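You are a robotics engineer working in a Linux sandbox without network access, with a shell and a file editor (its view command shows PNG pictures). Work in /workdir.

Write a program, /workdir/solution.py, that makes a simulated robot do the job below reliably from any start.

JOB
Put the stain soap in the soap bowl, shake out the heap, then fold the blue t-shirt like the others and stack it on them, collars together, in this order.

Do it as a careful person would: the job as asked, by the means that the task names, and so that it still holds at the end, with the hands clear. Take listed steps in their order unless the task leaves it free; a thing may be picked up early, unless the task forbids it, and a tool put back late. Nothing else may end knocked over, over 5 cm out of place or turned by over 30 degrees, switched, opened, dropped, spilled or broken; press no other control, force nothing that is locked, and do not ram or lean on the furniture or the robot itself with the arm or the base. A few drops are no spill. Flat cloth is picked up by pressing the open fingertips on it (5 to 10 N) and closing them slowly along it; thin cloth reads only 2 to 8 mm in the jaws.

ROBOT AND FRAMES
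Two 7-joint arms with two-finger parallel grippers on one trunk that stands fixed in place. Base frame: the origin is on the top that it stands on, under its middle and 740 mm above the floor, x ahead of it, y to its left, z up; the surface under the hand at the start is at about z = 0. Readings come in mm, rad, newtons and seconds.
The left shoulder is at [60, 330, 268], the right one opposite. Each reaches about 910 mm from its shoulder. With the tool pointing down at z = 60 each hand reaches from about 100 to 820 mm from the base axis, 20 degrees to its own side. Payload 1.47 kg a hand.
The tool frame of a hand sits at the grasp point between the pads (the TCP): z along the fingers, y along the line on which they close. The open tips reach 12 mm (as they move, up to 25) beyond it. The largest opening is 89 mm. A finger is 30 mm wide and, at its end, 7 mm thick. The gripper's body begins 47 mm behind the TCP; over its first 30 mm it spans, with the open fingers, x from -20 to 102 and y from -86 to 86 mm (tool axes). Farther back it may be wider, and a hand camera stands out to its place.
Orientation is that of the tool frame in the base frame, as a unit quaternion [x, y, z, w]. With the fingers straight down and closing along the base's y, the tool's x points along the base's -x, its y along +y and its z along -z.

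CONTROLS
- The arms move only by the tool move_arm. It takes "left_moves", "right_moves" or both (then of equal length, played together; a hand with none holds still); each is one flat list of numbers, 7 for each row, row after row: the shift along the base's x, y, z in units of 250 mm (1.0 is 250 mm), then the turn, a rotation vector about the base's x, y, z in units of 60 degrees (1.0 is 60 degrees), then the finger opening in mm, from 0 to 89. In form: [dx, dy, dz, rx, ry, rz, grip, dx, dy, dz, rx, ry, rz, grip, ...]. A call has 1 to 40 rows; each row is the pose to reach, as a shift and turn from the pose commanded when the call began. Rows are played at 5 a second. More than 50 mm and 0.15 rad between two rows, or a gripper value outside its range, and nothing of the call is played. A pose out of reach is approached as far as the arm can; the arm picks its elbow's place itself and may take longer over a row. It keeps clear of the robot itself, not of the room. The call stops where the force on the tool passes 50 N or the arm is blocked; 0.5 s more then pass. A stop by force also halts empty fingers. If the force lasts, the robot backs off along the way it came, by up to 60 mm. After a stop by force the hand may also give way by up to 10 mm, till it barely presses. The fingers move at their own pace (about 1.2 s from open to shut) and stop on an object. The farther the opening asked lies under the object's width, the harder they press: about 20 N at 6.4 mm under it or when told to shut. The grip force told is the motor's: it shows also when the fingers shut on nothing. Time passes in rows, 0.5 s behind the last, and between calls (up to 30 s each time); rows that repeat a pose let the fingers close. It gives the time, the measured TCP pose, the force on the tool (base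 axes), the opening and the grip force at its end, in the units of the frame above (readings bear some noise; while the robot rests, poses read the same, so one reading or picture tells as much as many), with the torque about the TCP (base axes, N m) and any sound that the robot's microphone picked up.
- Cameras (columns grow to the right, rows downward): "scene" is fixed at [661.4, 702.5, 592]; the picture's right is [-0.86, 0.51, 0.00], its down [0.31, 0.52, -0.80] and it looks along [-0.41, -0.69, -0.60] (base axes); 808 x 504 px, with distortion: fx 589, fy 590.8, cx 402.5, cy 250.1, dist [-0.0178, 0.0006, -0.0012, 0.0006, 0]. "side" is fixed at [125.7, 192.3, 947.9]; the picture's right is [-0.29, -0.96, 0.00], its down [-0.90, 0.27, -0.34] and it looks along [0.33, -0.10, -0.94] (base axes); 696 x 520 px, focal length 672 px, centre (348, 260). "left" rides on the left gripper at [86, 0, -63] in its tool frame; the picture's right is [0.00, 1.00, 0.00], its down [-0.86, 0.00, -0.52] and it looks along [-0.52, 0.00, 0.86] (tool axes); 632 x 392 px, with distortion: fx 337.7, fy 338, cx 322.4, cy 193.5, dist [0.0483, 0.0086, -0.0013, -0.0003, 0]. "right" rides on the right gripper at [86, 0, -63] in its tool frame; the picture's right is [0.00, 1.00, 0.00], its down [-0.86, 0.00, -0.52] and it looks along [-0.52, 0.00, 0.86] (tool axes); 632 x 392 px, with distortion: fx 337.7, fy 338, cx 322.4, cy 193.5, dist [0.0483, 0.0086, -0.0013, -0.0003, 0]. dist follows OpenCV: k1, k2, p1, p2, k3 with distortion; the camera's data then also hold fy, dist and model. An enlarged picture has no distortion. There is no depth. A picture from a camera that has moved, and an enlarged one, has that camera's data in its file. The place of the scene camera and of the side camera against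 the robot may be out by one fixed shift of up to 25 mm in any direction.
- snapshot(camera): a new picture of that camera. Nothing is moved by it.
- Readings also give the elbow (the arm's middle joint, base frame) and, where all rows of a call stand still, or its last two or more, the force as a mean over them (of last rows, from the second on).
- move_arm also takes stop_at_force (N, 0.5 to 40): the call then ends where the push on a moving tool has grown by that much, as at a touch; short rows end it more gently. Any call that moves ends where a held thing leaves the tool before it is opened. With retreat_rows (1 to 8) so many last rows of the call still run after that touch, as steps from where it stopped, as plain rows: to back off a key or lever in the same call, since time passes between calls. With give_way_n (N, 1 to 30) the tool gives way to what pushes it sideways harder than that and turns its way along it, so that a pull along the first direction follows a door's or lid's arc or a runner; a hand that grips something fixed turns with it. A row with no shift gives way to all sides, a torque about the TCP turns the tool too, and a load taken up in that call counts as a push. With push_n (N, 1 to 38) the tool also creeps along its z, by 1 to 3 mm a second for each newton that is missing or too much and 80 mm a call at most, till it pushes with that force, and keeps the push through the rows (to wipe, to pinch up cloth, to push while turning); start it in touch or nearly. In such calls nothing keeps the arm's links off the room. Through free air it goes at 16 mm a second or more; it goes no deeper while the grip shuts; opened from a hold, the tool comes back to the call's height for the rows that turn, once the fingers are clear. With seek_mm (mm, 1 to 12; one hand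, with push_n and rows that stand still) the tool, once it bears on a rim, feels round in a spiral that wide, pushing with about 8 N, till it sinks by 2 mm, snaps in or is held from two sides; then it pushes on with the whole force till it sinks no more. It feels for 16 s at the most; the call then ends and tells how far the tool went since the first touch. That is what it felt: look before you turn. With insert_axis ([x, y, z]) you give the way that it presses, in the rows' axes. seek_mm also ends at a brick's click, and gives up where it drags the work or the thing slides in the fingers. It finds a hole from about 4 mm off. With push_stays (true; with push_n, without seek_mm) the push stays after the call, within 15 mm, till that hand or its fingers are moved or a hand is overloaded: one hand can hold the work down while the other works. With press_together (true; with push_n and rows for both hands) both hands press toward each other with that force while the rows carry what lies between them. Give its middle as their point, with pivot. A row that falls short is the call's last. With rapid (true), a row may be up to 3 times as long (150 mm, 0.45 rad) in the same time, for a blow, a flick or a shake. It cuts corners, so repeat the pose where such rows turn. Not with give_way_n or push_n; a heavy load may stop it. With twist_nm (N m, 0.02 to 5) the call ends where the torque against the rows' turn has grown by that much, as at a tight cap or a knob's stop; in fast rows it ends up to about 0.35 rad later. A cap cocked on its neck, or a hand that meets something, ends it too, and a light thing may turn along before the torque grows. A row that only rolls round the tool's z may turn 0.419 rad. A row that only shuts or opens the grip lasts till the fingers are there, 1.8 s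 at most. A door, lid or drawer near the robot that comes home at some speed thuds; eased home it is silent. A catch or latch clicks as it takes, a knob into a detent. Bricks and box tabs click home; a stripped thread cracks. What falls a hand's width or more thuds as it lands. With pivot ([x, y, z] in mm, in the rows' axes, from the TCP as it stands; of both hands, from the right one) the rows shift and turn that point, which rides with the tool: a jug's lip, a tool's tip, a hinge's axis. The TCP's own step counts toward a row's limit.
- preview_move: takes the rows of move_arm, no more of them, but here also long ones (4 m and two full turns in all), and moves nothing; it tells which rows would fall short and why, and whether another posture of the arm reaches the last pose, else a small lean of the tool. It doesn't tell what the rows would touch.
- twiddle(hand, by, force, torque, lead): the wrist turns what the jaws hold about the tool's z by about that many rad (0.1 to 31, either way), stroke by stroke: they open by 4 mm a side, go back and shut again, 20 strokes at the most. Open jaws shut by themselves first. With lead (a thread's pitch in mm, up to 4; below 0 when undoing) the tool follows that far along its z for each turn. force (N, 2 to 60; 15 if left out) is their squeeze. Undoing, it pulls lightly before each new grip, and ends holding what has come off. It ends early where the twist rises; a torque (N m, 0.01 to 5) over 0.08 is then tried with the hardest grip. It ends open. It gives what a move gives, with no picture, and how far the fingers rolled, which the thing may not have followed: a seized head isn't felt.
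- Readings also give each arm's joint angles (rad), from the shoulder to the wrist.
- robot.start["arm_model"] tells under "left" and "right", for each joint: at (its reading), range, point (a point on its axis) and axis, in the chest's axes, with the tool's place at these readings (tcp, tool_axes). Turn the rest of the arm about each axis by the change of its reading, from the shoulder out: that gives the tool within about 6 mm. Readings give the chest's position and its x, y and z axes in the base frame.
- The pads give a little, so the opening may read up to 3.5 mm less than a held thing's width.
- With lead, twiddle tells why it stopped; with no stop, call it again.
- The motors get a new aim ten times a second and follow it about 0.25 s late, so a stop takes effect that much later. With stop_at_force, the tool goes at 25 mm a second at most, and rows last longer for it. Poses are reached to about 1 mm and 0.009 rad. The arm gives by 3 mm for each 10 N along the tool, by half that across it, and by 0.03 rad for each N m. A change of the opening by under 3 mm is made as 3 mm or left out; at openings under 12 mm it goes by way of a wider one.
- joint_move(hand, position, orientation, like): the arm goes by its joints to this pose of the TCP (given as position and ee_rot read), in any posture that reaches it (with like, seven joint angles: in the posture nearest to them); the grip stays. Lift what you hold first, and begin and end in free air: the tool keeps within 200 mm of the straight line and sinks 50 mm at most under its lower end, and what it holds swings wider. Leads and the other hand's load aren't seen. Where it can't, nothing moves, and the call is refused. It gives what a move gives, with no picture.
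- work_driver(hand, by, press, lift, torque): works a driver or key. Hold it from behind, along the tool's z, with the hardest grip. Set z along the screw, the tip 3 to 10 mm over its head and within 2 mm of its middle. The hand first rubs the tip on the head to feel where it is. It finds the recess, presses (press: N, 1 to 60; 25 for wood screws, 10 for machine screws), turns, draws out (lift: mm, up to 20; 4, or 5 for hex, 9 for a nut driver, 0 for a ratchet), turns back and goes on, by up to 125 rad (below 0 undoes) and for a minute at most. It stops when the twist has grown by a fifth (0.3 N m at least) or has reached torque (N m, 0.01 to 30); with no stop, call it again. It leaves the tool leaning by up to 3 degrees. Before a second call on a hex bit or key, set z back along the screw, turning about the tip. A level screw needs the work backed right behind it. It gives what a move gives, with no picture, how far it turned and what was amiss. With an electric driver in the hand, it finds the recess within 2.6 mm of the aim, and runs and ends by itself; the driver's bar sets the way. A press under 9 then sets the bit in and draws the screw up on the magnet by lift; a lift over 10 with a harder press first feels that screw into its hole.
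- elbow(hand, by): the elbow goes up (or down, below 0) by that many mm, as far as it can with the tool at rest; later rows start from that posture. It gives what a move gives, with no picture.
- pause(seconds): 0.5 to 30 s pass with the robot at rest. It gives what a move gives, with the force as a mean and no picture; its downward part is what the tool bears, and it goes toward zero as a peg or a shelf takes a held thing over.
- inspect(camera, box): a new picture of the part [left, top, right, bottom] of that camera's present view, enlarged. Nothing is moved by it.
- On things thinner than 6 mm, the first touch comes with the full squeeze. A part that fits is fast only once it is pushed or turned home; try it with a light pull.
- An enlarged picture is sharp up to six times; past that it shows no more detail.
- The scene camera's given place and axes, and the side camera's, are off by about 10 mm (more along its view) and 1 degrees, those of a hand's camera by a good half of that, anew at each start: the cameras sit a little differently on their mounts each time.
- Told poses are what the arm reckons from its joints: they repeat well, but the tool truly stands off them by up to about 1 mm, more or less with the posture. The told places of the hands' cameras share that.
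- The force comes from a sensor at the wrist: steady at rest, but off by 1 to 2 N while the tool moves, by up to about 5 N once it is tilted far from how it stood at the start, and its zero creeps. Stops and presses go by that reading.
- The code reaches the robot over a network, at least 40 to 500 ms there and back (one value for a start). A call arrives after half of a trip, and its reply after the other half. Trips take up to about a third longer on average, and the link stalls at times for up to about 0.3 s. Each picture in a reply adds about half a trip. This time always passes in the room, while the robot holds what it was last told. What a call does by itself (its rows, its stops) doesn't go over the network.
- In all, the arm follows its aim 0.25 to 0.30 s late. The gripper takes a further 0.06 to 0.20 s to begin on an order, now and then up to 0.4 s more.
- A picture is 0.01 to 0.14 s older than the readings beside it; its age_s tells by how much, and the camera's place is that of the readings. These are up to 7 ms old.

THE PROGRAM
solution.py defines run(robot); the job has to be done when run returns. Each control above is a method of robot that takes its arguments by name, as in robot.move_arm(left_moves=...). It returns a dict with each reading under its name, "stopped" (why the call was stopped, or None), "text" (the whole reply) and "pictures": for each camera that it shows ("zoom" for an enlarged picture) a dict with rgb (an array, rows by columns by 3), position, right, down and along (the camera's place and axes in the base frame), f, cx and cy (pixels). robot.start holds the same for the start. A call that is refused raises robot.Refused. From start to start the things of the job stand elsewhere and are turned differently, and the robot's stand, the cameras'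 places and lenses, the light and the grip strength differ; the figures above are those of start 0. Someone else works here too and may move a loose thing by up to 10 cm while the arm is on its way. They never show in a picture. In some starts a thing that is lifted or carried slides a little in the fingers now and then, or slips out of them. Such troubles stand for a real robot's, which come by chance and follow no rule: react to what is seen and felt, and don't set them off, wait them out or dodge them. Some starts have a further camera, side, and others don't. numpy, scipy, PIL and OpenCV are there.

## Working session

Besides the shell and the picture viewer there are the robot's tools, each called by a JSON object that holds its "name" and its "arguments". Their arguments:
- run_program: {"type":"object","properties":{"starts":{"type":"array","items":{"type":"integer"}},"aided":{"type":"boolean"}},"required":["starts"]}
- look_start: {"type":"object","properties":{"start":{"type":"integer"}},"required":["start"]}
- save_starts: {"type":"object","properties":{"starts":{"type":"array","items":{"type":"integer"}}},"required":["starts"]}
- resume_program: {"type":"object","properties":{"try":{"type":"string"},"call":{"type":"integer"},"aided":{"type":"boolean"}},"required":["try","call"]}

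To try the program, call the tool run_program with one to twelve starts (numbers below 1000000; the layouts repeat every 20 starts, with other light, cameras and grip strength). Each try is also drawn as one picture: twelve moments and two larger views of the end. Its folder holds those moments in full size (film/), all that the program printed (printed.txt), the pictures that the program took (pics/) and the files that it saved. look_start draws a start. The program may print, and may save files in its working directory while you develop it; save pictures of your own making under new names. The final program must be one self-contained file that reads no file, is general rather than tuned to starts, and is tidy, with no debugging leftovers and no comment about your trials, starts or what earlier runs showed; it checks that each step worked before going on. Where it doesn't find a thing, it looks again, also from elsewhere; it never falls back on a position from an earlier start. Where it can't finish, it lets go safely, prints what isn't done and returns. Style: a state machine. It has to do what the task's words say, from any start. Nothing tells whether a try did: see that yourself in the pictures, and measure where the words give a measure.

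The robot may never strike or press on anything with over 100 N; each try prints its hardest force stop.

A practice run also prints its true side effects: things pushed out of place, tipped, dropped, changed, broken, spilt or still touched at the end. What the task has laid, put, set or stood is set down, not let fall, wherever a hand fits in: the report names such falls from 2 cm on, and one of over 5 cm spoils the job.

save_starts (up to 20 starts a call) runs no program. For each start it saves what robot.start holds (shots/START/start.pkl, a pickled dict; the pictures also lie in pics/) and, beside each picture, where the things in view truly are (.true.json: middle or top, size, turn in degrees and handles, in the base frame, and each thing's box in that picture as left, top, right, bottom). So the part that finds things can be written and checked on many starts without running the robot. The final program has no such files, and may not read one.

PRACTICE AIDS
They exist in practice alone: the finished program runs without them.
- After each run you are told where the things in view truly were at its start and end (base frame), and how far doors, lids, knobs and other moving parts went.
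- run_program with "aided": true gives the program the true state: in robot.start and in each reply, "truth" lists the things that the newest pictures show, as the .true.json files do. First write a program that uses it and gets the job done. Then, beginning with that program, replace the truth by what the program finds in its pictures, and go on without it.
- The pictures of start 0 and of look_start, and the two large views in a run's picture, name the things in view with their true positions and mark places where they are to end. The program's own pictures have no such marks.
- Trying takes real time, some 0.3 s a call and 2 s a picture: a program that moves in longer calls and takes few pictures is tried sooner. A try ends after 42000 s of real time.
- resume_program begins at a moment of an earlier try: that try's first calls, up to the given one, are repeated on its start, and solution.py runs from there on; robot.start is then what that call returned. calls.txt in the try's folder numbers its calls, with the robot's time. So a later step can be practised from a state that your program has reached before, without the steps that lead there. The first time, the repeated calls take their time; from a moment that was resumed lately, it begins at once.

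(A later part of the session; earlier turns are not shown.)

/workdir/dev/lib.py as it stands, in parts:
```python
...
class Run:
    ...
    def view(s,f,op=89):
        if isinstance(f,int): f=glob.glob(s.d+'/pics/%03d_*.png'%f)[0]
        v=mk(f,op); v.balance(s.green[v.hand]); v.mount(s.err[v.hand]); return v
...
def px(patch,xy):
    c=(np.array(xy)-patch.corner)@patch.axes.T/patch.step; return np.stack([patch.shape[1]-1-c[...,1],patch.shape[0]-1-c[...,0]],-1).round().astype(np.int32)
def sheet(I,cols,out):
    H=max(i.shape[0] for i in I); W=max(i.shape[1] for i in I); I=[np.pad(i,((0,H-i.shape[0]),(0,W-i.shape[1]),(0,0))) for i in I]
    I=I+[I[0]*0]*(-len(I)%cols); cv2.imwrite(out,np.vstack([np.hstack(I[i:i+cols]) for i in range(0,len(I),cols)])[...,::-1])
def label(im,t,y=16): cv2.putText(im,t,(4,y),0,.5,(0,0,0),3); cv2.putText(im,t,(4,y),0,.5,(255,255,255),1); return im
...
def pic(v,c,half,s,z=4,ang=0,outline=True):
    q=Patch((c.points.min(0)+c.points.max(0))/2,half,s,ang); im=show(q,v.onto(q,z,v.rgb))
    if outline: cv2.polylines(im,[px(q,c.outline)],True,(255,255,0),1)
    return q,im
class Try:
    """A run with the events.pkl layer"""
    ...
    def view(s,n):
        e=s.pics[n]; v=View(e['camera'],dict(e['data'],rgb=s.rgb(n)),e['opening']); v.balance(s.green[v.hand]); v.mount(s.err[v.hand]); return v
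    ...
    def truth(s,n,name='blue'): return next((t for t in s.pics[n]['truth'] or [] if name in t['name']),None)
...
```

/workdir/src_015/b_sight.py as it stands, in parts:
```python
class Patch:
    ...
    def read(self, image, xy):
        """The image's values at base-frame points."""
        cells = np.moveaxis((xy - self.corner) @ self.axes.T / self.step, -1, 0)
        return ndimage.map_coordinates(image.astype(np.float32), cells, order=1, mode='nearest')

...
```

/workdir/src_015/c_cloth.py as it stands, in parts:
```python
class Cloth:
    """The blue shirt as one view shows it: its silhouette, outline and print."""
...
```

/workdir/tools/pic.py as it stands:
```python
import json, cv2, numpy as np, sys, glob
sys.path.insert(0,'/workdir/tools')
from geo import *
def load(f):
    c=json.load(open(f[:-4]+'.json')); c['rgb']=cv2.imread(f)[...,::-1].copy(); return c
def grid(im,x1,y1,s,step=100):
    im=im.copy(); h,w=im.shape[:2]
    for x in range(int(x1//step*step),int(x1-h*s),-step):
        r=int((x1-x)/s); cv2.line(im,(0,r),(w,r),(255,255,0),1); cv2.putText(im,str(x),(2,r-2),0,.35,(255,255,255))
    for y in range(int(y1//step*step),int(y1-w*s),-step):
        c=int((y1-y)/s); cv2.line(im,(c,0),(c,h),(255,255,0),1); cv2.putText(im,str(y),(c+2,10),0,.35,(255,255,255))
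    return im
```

View /workdir/view/a.png

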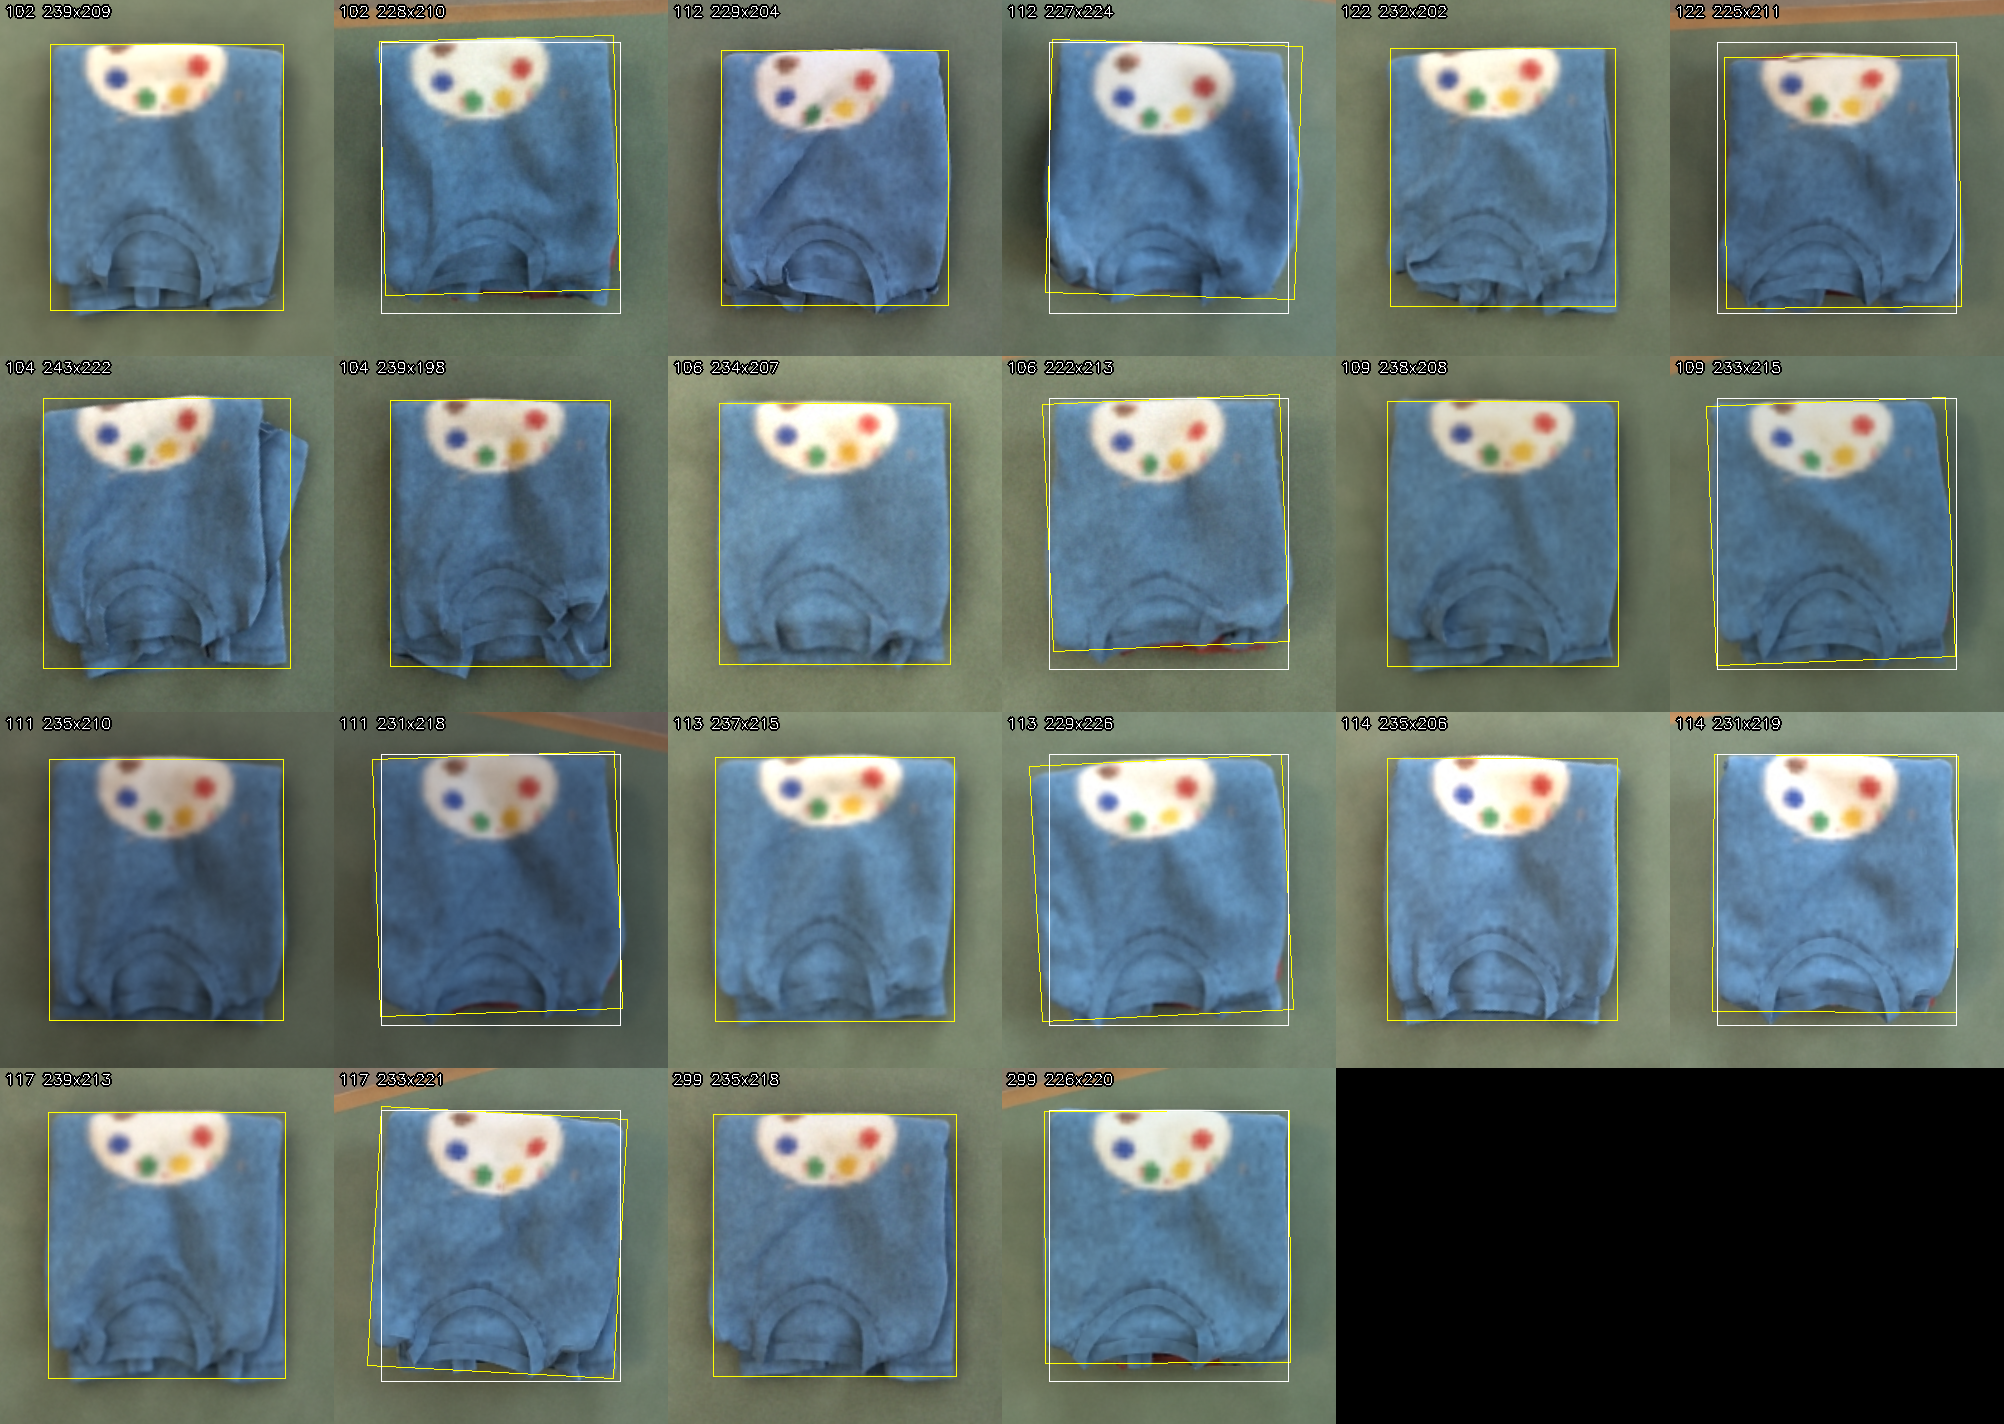

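```bash
cd /workdir; awk '/STATE fold_half/{f=1} f{print}' runs/017_start132/log.txt | sed "s/{'own_corners.*//" | cut -c1-520 | head -60
```

```text
STATE fold_half n 124 t 303.9 real 4226 21:17:52
  125 joint_move t 307.4 real 8   R [326, -389, 404] 88.8 [0.0, 0.2, -0.1]   | q [-0.2, -0.8, 0.0, 2.2, 0.0, 1.5, -0.1]
  126 move_arm t 309.0 real 4 1  L [326, 389, 404] 44.7 [0.3, -0.2, 0.0] R [326, -389, 404] 45.3 [-0.2, 0.2, 0.0]   | q [-0.2, -0.8, -0.0, 2.2, 0.0, 1.5, -0.0] [-0.2, -0.8, 0.0, 2.2, 0.0, 1.5, -0.1]
  127 joint_move t 312.1 real 8   L [328, 208, 152] 44.4 [-0.1, 0.4, -0.4]   | q [0.6, -0.6, 0.0, 2.8, -0.4, 0.9, 1.7]
  128 joint_move t 315.5 real 8   R [464, 208, 155] 45.3 [-0.1, 0.1, -0.1]   | q [0.8, 0.8, 0.0, 1.1, 0.3, 1.2, 1.5]
  preview every row is in reach
take cost 18.5 {'left': ([333, 214, 4], 46, 20, '->', [343, -199, 28], [], ''), 'right': ([460, 212, 3], -44, 15, '->', [470, -191, 27], [], '')}
  130 move_arm t 317.2 real 16 3  L [328, 207, 41] 44.7 [0.0, 0.3, -0.7] R [464, 207, 40] 45.3 [-0.1, 0.0, -0.4]   | q [0.4, -0.2, 0.1, 2.9, -0.8, 0.5, 2.1] [0.8, 0.9, 0.0, 1.2, 0.3, 1.0, 1.4]
  131 move_arm t 324.1 real 271 7 {'push_n': 7} L [335, 209, 31] 3.9 [2.0, -1.3, 7.8] R [461, 212, 31] 4.5 [-2.1, -0.8, 7.8]   | q [0.4, -0.1, 0.1, 2.9, -0.9, 0.4, 2.1] [0.8, 0.9, 0.0, 1.2, 0.3, 1.0, 1.5]
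  132 move_arm t 329.2 real 196 18  L [334, -190, 48] 3.9 [1.4, 0.0, 1.0] R [474, -188, 44] 3.9 [-1.5, 0.5, 0.9]   | q [0.9, 0.5, 0.2, 2.0, -0.7, 0.3, 0.9] [0.3, 0.4, 0.0, 2.1, -0.2, 0.9, -0.3]
  133 move_arm t 332.9 real 78 7  L [335, -236, 154] 30.0 [0.5, -0.2, 0.4] R [476, -233, 151] 30.0 [-0.3, 0.1, 0.0]   | q [0.8, 0.4, 0.3, 1.8, -0.5, 0.6, 0.7] [0.3, 0.1, 0.0, 2.1, -0.1, 1.1, -0.4]
STATE check_packet n 133 t 332.9 real 4816 21:27:42
  134 joint_move REFUSED it found no way there; nothing moved
  135 move_arm t 334.6 real 5 21  L [416, -144, 204] 30.0 [-4.1, 0.5, 1.7]  ['left hand out of reach, approached as far as the arm can: row 4 (row 4: the arm would meet the other arm; short by 11.0 mm and 0.017 rad)'] | q [0.7, 0.2, 0.3, 1.9, -0.4, 0.7, 0.6]
let_go
  136 joint_move REFUSED it found no way there; nothing moved
  137 move_arm t 335.7 real 3 18  L [416, -144, 204] 30.0 [-3.8, -0.4, 1.1]  ['left hand out of reach, approached as far as the arm can: row 1 (row 1: the arm would meet the other arm; short by 40.0 mm and 0.052 rad)'] | q [0.7, 0.2, 0.3, 1.9, -0.4, 0.7, 0.6]
STATE survey n 137 t 335.7 real 4826 21:27:52
  138 joint_move t 337.1 real 3   L [421, -105, 218] 30.0 [-0.6, -0.1, -0.3] stopped (left hand): the force on the tool passed its limit at 63 N (the readings are from after the stop) (hand on the other arm); the commanded pose is now the measured one  | q [0.7, 0.2, 0.3, 1.9, -0.4, 0.8, 0.5]
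let_go
  139 joint_move t 339.6 real 6   L [326, 389, 404] 30.0 [0.0, 0.4, 0.0]   | q [-0.2, -0.8, -0.0, 2.2, 0.0, 1.5, -0.0]
  140 joint_move t 341.6 real 5   R [325, -389, 403] 30.0 [0.2, 0.0, 0.1]   | q [-0.2, -0.8, -0.0, 2.2, 0.0, 1.5, -0.0]
STATE survey n 140 t 341.6 real 4839 21:28:06
  141 move_arm t 343.3 real 5 1  L [326, 389, 403] 88.8 [0.1, 0.0, 0.2]   | q [-0.2, -0.8, -0.0, 2.2, 0.0, 1.5, -0.0]
  142 joint_move t 344.7 real 3   L [317, 330, 581] 88.8 [-0.2, -0.1, -0.4]   | q [-0.0, -0.8, 0.0, 1.8, 0.0, 1.6, 0.0]
  143 snapshot t 0.0 real 1 left  
  144 joint_move t 346.6 real 4   L [346, 31, 580] 88.8 [0.5, -0.3, 0.9]   | q [0.6, -0.4, 0.0, 1.6, 0.3, 1.5, -0.5]
  145 snapshot t 0.0 real 1 left  
  146 joint_move t 349.9 real 8   L [423, 320, 440] 88.8 [-0.4, 0.0, -1.2]   | q [0.4, -0.5, 0.0, 2.0, -0.5, 1.5, 1.3]
  147 snapshot t 0.0 real 2 left  
  148 joint_move t 351.8 real 4   L [410, 200, 493] 88.8 [-0.3, 0.7, -0.6]   | q [0.5, -0.9, 0.0, 2.4, -0.6, 0.8, 0.8]
  149 snapshot t 0.0 real 1 left  
  150 joint_move t 353.9 real 5   L [326, 390, 404] 88.8 [0.0, 0.2, -0.1]   | q [-0.2, -0.8, -0.0, 2.2, 0.0, 1.5, -0.0]
  151 move_arm t 355.9 real 4 1  R [327, -389, 403] 88.8 [-0.1, 0.2, -0.1]   | q [-0.2, -0.8, -0.0, 2.2, 0.0, 1.5, -0.0]
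  152 joint_move t 357.3 real 3   R [318, -330, 581] 88.8 [0.0, 0.1, 0.1]   | q [-0.0, -0.8, 0.0, 1.8, 0.0, 1.6, 0.0]
  153 snapshot t 0.0 real 1 right  
  154 joint_move t 360.0 real 5   R [346, -32, 580] 88.8 [-0.2, 0.2, 0.0]   | q [0.6, -0.4, 0.0, 1.6, 0.3, 1.5, -0.5]
  155 snapshot t 0.0 real 2 right  
  156 joint_move t 364.0 real 9   R [423, -319, 440] 88.8 [0.0, 0.0, 0.2]   | q [0.3, -0.5, 0.0, 2.1, -0.5, 1.5, 1.3]
  157 snapshot t 0.0 real 1 right  
  158 joint_move t 365.9 real 4   R [410, -200, 493] 88.8 [0.0, 0.4, 0.1]   | q [0.5, -0.9, 0.0, 2.4, -0.6, 0.8, 0.8]
  159 snapshot t 0.0 real 2 right  
  160 joint_move t 368.0 real 5   R [326, -389, 404] 88.8 [-0.1, 0.1, 0.0]   | q [-0.2, -0.8, -0.0, 2.2, 0.0, 1.5, -0.0]
found bowl [ 126.12971497 -152.53413391] soap [128.6, -147.9, 39.3, 72.5, 47.1] pile [835.2, 186.0, 98.2, 226.6, 204.3] table [472.0, 0.0, 180.0, 1172.0, 780.0]
spot [420.0, -210.0, 90.0, 0.0, 345.0] [280.0, -70.0, 10.0, 0.0, 345.0]
STATE size_up n 160 t 368.0 real 4936 21:29:42
  161 joint_move t 393.9 real 51   R [419, -197, 592] 88.8 [0.2, 0.3, -0.1]   | q [0.0, -0.1, -0.0, 1.2, 0.6, 2.0, -1.3]
  162 snapshot t 0.0 real 2 right  
STATE shake_out n 162 t 393.9 real 4989 21:30:35
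  163 joint_move t 396.8 real 6   R [326, -389, 404] 88.8 [-0.1, -0.1, 0.1]   | q [-0.2, -0.8, -0.0, 2.2, 0.0, 1.5, -0.1]
  164 move_arm t 398.6 real 4 1  L [326, 389, 404] 44.7 [0.1, -0.1, -0.1] R [326, -389, 404] 44.7 [-0.1, 0.1, 0.2]   | q [-0.2, -0.8, -0.0, 2.2, 0.0, 1.5, -0.0] [-0.2, -0.8, -0.0, 2.2, 0.0, 1.5, -0.1]
  165 joint_move t 400.9 real 5   L [328, -22, 193] 44.7 [0.3, -0.2, 0.3]   | q [0.8, -0.1, 0.1, 2.2, 0.0, 1.0, 0.0]
  166 joint_move t 402.9 real 4   R [509, -239, 193] 44.7 [-0.1, 0.0, 0.1]   | q [0.2, 0.0, 0.0, 2.1, -0.0, 1.0, 0.8]
  preview every row is in reach
take cost 5.7 {'left': ([328, -21, 0], -50, 0, '->', [251, 153, 14], [], ''), 'right': ([509, -240, 0], -35, 0, '->', [329, -290, 14], [], '')}
  168 move_arm t 404.7 real 14 4  L [328, -21, 43] 44.7 [0.0, 0.0, -0.1] R [509, -240, 43] 44.7 [-0.2, -0.2, -0.1]   | q [0.9, 0.2, 0.0, 2.3, -0.0, 0.6, 0.0] [0.2, 0.3, 0.0, 2.3, -0.0, 0.6, 0.8]
  169 move_arm t 411.8 real 242 8 {'push_n': 7} L [329, -22, 25] 3.9 [-0.3, 0.3, 7.4] R [511, -240, 28] 4.5 [-1.0, -1.2, 7.4]   | q [0.9, 0.3, 0.0, 2.4, -0.0, 0.5, 0.1] [0.2, 0.3, 0.0, 2.3, -0.0, 0.5, 0.8]
  170 move_arm t 414.8 real 138 10 {'rapid': True} L [480, 147, 626] 3.9 [0.1, -2.1, -1.4] R [535, -203, 620] 2.4 [-0.1, 2.6, -0.2]   | q [0.8, -0.3, -0.1, 1.4, -0.5, 1.4, -0.8] [0.0, -0.5, 0.2, 1.9, 0.1, 0.7, 1.3]
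  171 move_arm t 416.4 real 68 2 {'stop_at_force': 2.5} L [477, 156, 625] 3.6 [0.5, -3.5, -1.2] R [536, -212, 620] 2.4 [-0.5, 4.3, -0.2] stopped in row 1 (right hand): the force on the tool changed by as much as was asked; the commanded pose now lies on the row's line, as far along as the tool got  | q [0.8, -0.3, -0.1, 1.4, -0.5, 1.4, -0.8] [0.0, -0.5, 0.2, 1.9, 0.1, 0.7, 1.3]
  172 move_arm t 418.7 real 87 7 {'rapid': True} L [480, 150, 630] 3.6 [0.3, -1.1, -1.4] R [536, -206, 624] 2.4 [-0.1, 2.7, -0.5]   | q [0.7, -0.2, -0.1, 1.4, -0.5, 1.4, -0.8] [-0.0, -0.5, 0.2, 1.8, 0.1, 0.7, 1.3]
```

```bash
cd /workdir; grep -hE "REFUSED|short|meet|sound|thud" runs/017_start*/log.txt | cut -c1-420; echo; awk '/STATE put_soap/{f=1} /STATE size_up/{exit} f{print}' runs/017_start117/log.txt | sed "s/{'own_corners.*//" | cut -c1-220
```

```text
  122 joint_move REFUSED it found no way there; nothing moved
  31 move_arm t 47.3 real 7 5  R [259, 294, 182] 44.9 [0.8, -0.6, -1.3]  ['right hand out of reach, approached as far as the arm can: row 5 (row 5: the arm would meet the other arm; short by 10.0 mm and 0.0 rad)'] | q [1.0, 0.7, 0.3, 1.2, 0.1, 1.3, 1.5]
  31 move_arm t 46.0 real 8 7  R [238, 78, 164] 9.6 [0.0, 0.0, 0.1] stopped in row 4 (right hand): the held thing left the tool; the commanded pose is now the measured one ['heard: thud'] | q [0.4, 0.0, 0.7, 2.2, 0.0, 0.9, 1.7]
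  30 move_arm t 54.6 real 15 10  L [346, 5, 208] 11.9 [-0.1, -0.2, 0.0] stopped in row 10 (left hand): the held thing left the tool; the commanded pose is now the measured one ['heard: thud'] | q [0.5, -0.1, 0.3, 2.3, 0.3, 1.0, 1.5]
  134 joint_move REFUSED it found no way there; nothing moved
  135 move_arm t 334.6 real 5 21  L [416, -144, 204] 30.0 [-4.1, 0.5, 1.7]  ['left hand out of reach, approached as far as the arm can: row 4 (row 4: the arm would meet the other arm; short by 11.0 mm and 0.017 rad)'] | q [0.7, 0.2, 0.3, 1.9, -0.4, 0.7, 0.6]
  136 joint_move REFUSED it found no way there; nothing moved
  137 move_arm t 335.7 real 3 18  L [416, -144, 204] 30.0 [-3.8, -0.4, 1.1]  ['left hand out of reach, approached as far as the arm can: row 1 (row 1: the arm would meet the other arm; short by 40.0 mm and 0.052 rad)'] | q [0.7, 0.2, 0.3, 1.9, -0.4, 0.7, 0.6]

STATE put_soap n 22 t 32.7 real 143 20:09:00
  23 move_arm t 36.1 real 14 1  L [326, 389, 404] 72.0 [0.1, -0.1, -0.2]   | q [-0.2, -0.8, 0.0, 2.2, 0.0, 1.5, -0.1]
  24 joint_move t 40.2 real 17   L [464, -111, 209] 72.0 [0.1, 0.1, -0.6]   | q [0.8, 0.3, 0.0, 1.8, 0.1, 0.8, 2.8]
  25 snapshot t 0.0 real 2 left  
  26 move_arm t 42.0 real 7 4  L [483, -152, 75] 72.0 [0.3, 0.1, 0.4]   | q [0.8, 0.6, 0.0, 1.7, 0.1, 0.5, 2.8]
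  27 snapshot t 0.0 real 3 left  
  28 move_arm t 43.5 real 6 3  L [485, -153, 208] 72.0 [0.0, 0.1, -1.0]   | q [0.8, 0.4, 0.0, 1.6, 0.1, 0.9, 2.8]
STATE check_soap n 28 t 43.5 real 192 20:09:49
  29 move_arm t 44.8 real 5 1  L [486, -153, 208] 88.8 [-0.1, -0.2, 0.0]   | q [0.8, 0.4, 0.0, 1.6, 0.1, 0.9, 2.8]
  30 joint_move t 49.8 real 18   L [183, 368, 421] 88.8 [0.1, 0.0, -0.4]   | q [-0.7, -0.9, -0.1, 2.2, -2.9, -1.5, 2.4]
  31 snapshot t 0.0 real 2 left  
  32 joint_move t 55.2 real 19   L [326, 389, 404] 88.8 [0.2, 0.0, 0.1]   | q [-0.2, -0.8, -0.0, 2.2, 0.0, 1.5, -0.1]
  33 joint_move t 57.0 real 7   R [449, -168, 421] 88.8 [0.3, -0.5, -0.3]   | q [0.5, -0.5, 0.0, 2.2, -0.3, 1.1, 0.6]
  34 snapshot t 0.0 real 2 right  
STATE put_soap n 34 t 57.0 real 243 20:10:41
  35 joint_move t 59.1 real 6   R [325, -389, 404] 88.8 [0.1, 0.2, 0.4]   | q [-0.2, -0.8, 0.0, 2.2, 0.0, 1.5, -0.1]
  36 move_arm t 60.4 real 3 1  L [326, 389, 404] 72.0 [0.2, -0.2, 0.1]   | q [-0.2, -0.8, 0.0, 2.2, 0.0, 1.5, -0.1]
  37 joint_move t 64.6 real 13   L [392, -100, 210] 72.0 [0.4, -0.3, -0.1]   | q [0.7, 0.1, 0.2, 2.1, 0.1, 0.7, 2.9]
  38 snapshot t 0.0 real 2 left  
  39 move_arm t 66.3 real 4 4  L [411, -141, 76] 72.0 [0.5, 0.1, 0.3]   | q [0.8, 0.4, 0.1, 2.0, -0.0, 0.4, 3.0]
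  40 snapshot t 0.0 real 2 left  
  41 move_arm t 69.2 real 7 1 {'stop_at_force': 8} L [417, -151, 31] 72.0 [0.0, -0.4, -0.1]   | q [0.9, 0.6, 0.0, 2.0, 0.1, 0.4, 2.9]
  42 move_arm t 70.9 real 4 1  L [417, -151, 31] 45.1 [0.2, -1.0, 0.1]   | q [0.9, 0.6, 0.0, 2.0, 0.1, 0.4, 2.9]
  43 move_arm t 73.8 real 8 11  L [247, 88, 208] 45.1 [0.2, -0.7, -0.2]   | q [0.9, -0.7, -0.1, 2.7, 0.2, 1.0, 1.9]
  44 move_arm t 75.9 real 6 7  L [265, 388, 184] 45.1 [0.0, -0.7, -1.1]   | q [0.6, -1.0, -0.8, 2.7, -0.5, 1.5, 0.7]
  45 snapshot t 0.0 real 2 left  
  46 move_arm t 77.5 real 4 3  L [240, 375, 74] 45.1 [-0.2, -0.5, -0.9]   | q [0.6, -0.9, -1.0, 2.9, -0.7, 1.2, 0.7]
  47 move_arm t 80.2 real 7 1 {'stop_at_force': 4} L [231, 370, 36] 45.1 [-0.2, -0.4, 0.1] stopped in row 1 (left hand): the force on the tool changed by as much as was asked; the commanded pose now lies on the row's lin
  48 move_arm t 81.5 real 4 1  L [231, 370, 36] 58.0 [0.0, -0.4, 0.4]   | q [0.6, -0.7, -1.2, 3.0, -0.8, 1.0, 0.8]
  49 move_arm t 82.8 real 3 3  L [260, 386, 161] 58.0 [-0.1, -0.6, -0.7]   | q [0.6, -1.0, -0.8, 2.7, -0.5, 1.4, 0.7]
let_go
  50 joint_move t 84.8 real 4   L [326, 388, 404] 58.0 [-0.1, -0.2, -0.4]   | q [-0.2, -0.8, 0.0, 2.2, 0.0, 1.5, -0.1]
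STATE check_soap n 50 t 84.8 real 321 20:11:59
  51 move_arm t 86.3 real 3 1  L [326, 389, 404] 88.8 [0.0, -0.4, -0.1]   | q [-0.2, -0.8, 0.0, 2.2, 0.0, 1.5, -0.1]
  52 joint_move t 91.4 real 11   L [183, 368, 422] 88.8 [0.3, -0.6, 0.2]   | q [-0.6, -1.0, -0.1, 2.2, -2.9, -1.5, 2.4]
  53 snapshot t 0.0 real 2 left  
spot [170.0, 30.0, 0.0, 0.0, 345.0] [310.0, 40.0, 0.0, 0.0, 345.0]
```

```bash
cd /workdir; for f in $(grep -lE "REFUSED|meet" runs/01[57]_start*/log.txt | grep -v 132); do echo == $f; grep -B7 -A6 -E "REFUSED|meet" $f | sed "s/{'own_corners.*//" | cut -c1-330; done
```

```text
== runs/015_start87/log.txt
  45 move_arm t 76.9 real 8 7  R [262, 310, 185] 44.8 [0.0, -0.1, -0.8]   | q [0.9, 0.9, 0.5, 1.0, -0.1, 1.4, 1.6]
  46 snapshot t 0.0 real 2 right  
  47 move_arm t 78.8 real 6 3  R [235, 317, 73] 44.8 [-0.4, -0.3, -1.6]   | q [0.9, 0.9, 0.5, 1.2, -0.2, 1.1, 1.6]
  48 move_arm t 81.1 real 9 1 {'stop_at_force': 4} R [225, 320, 36] 44.8 [0.3, -0.1, -0.3]   | q [0.9, 1.0, 0.5, 1.2, -0.2, 1.0, 1.6]
  49 move_arm t 82.4 real 4 1  R [225, 319, 35] 57.0 [0.0, -0.2, -0.2]   | q [0.9, 1.0, 0.5, 1.2, -0.2, 1.0, 1.6]
  50 move_arm t 83.7 real 4 3  R [257, 310, 160] 57.0 [-0.3, -0.6, -1.0]   | q [0.9, 0.9, 0.5, 1.1, -0.1, 1.3, 1.6]
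let_go
  51 joint_move REFUSED it found no way there; nothing moved
  52 move_arm t 86.0 real 6 7  L [325, 394, 405] 88.9 [0.8, 0.1, 0.2]  ['left hand out of reach, approached as far as the arm can: row 7 (row 7: the arm would meet the other arm; short by 5.0 mm and 0.017 rad)'] | q [-0.5, -0.8, 0.2, 2.2, 0.2, 1.6, -0.2]
  53 joint_move t 88.8 real 8   R [325, -389, 403] 57.0 [-0.2, -0.4, -0.1]   | q [-0.2, -0.8, 0.0, 2.2, 0.0, 1.5, -0.1]
STATE check_soap n 53 t 88.8 real 288 17:49:14
  54 joint_move t 93.8 real 15   L [177, 321, 422] 88.9 [1.6, -0.5, 0.5]   | q [0.8, -1.0, 0.0, 2.2, 2.8, -1.6, -2.3]
  55 snapshot t 0.0 real 2 left  
spot [150.0, -10.0, 0.0, 0.0, 345.0] [260.0, -60.0, 0.0, 0.0, 345.0]
STATE size_up n 55 t 93.8 real 316 17:49:43
== runs/017_start102/log.txt
  116 snapshot t 0.0 real 1 left  
  117 joint_move t 278.2 real 6   L [378, 55, 592] 88.7 [-0.1, 0.2, 0.2]   | q [0.8, -0.4, 0.0, 1.5, -0.1, 1.4, 0.2]
  118 snapshot t 0.0 real 1 left  
STATE lay_flat n 118 t 278.2 real 4089 21:15:35
  119 joint_move t 281.0 real 7   L [326, 390, 403] 88.7 [0.0, -0.2, 0.0]   | q [-0.2, -0.8, -0.0, 2.2, 0.0, 1.5, -0.1]
  120 move_arm t 282.7 real 4 1  L [326, 389, 404] 45.3 [0.0, -0.2, -0.1] R [326, -389, 404] 45.3 [0.0, 0.1, -0.1]   | q [-0.2, -0.8, -0.0, 2.2, 0.0, 1.5, -0.0] [-0.2, -0.8, -0.0, 2.2, 0.0, 1.5, -0.0]
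  121 joint_move t 285.6 real 9   L [306, -162, 192] 45.3 [-0.2, -0.1, -0.2]   | q [1.2, 0.3, 0.0, 1.8, -0.4, 1.1, 1.8]
  122 joint_move REFUSED it found no way there; nothing moved
  123 move_arm t 290.1 real 12 14  R [613, -56, 195] 45.3 [-0.1, 0.2, -0.2]   | q [0.2, 0.6, 0.3, 1.4, -0.2, 1.2, 0.2]
  preview every row is in reach
take cost 28.6 {'left': ([313, -159, 4], 19, 20, '->', [253, -260, 12], [], ''), 'right': ([612, -56, 0], 19, 0, '->', [567, -260, 12], [], '')}
  125 move_arm t 292.6 real 32 4  L [306, -162, 34] 45.3 [0.0, 0.1, 0.0] R [612, -56, 32] 45.3 [-0.3, 0.0, 0.1]   | q [1.2, 0.5, -0.0, 1.9, -0.5, 0.7, 1.9] [0.2, 0.8, 0.3, 1.6, -0.2, 0.8, 0.3]
  126 move_arm t 295.1 real 71 5 {'push_n': 7} L [310, -162, 29] 3.1 [0.5, 0.6, 6.2] R [614, -53, 27] 3.7 [-0.8, 1.8, 7.4]   | q [1.2, 0.6, -0.0, 1.9, -0.5, 0.7, 1.9] [0.2, 0.8, 0.3, 1.6, -0.2, 0.8, 0.3]
  127 move_arm t 298.4 real 103 9 {'rapid': True} L [239, -10, 624] 3.1 [0.0, -0.1, -0.2] R [555, -40, 615] 3.7 [-1.3, -1.0, -0.3]   | q [1.3, -0.4, 0.1, 1.6, -0.4, 1.5, 1.2] [-0.0, -0.1, 0.3, 1.5, 0.7, 1.0, 0.2]
== runs/017_start104/log.txt
  24 joint_move t 36.2 real 11   R [500, -145, 209] 72.0 [0.3, -0.4, -0.5]   | q [0.3, 0.2, 0.1, 1.8, 0.2, 1.3, 0.6]
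  25 snapshot t 0.0 real 2 right  
  26 move_arm t 38.0 real 6 4  R [462, -132, 76] 72.0 [0.5, -0.2, 0.1]   | q [0.4, 0.3, 0.0, 2.1, 0.2, 0.9, 0.6]
  27 snapshot t 0.0 real 2 right  
  28 move_arm t 41.5 real 11 1 {'stop_at_force': 8} R [451, -127, 31] 72.0 [0.3, -0.3, -0.3]   | q [0.4, 0.4, 0.0, 2.2, 0.2, 0.8, 0.6]
  29 move_arm t 43.2 real 8 1  R [451, -127, 31] 44.9 [0.3, -0.2, -0.1]   | q [0.4, 0.4, 0.0, 2.2, 0.2, 0.8, 0.6]
  30 move_arm t 45.6 real 12 9  R [335, 95, 133] 44.9 [0.5, -0.4, -1.3]   | q [0.7, 0.3, 0.3, 2.0, 0.2, 1.0, 1.1]
  31 move_arm t 47.3 real 7 5  R [259, 294, 182] 44.9 [0.8, -0.6, -1.3]  ['right hand out of reach, approached as far as the arm can: row 5 (row 5: the arm would meet the other arm; short by 10.0 mm and 0.0 rad)'] | q [1.0, 0.7, 0.3, 1.2, 0.1, 1.3, 1.5]
  32 snapshot t 0.0 real 2 right  
  33 move_arm t 49.6 real 9 3  R [230, 303, 72] 44.9 [0.2, -0.4, -1.2]   | q [1.0, 0.8, 0.3, 1.3, 0.1, 1.0, 1.5]
  34 move_arm t 52.2 real 11 1 {'stop_at_force': 4} R [221, 307, 36] 44.9 [0.3, 0.1, 0.6] stopped in row 1 (right hand): the force on the tool changed by as much as was asked; the commanded pose now lies on the row's line, as far along as the tool got  | q [1.1, 0.9, 0.3, 1.3, 0.1, 0.9, 1.5]
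  35 move_arm t 54.3 real 6 1  R [220, 306, 34] 58.0 [0.3, -0.1, -0.4]   | q [1.1, 0.9, 0.3, 1.4, 0.1, 0.9, 1.5]
  36 move_arm t 56.3 real 7 3  R [248, 304, 160] 58.0 [0.3, -0.5, -0.3]   | q [1.0, 0.8, 0.3, 1.2, 0.1, 1.2, 1.5]
let_go
```

```bash
cd /workdir; cat > dev/seq.py <<'E'
exec(open('/workdir/dev/lib.py').read())
I=[]; cols=int(sys.argv[1])
for a in sys.argv[2:]:
    T=Try(a); L=T.looks
    for i,e in enumerate(L):
        v=T.view(e['n'])
        try: c=Cloth(v,T.table,e['z'])
        except Trouble: continue
        q,im=pic(v,c,310,2.,e['z'],outline=False); t=T.truth(e['n']); nxt=L[i+1]['n'] if i+1<len(L) else 1e9; st=''
        for x in [k for k in T.takes if e['n']<=k['n']<nxt][:1]:
            st=x['state']
            for h,p in x['paths'].items():
                d=Rot.from_quat(p[1][1]).apply([0,1,0])[:2]*22
                cv2.line(im,*[tuple(px(q,p[1][0][:2]+s*d).tolist()) for s in(1,-1)],(255,255,255) if h=='left' else (255,0,255),2)
        if t:
            for k,p in enumerate(t['own_corners']): cv2.circle(im,tuple(px(q,np.array(p[:2])).tolist()),3,(255,0,0) if k<2 else (0,255,0),-1)
        I.append(label(im,'%s %d %s'%(T.name,e['n'],st)))
sheet(I,cols,'/workdir/view/a.png')
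E
python dev/seq.py 6 102 104 112
```

```text
(no output)
```

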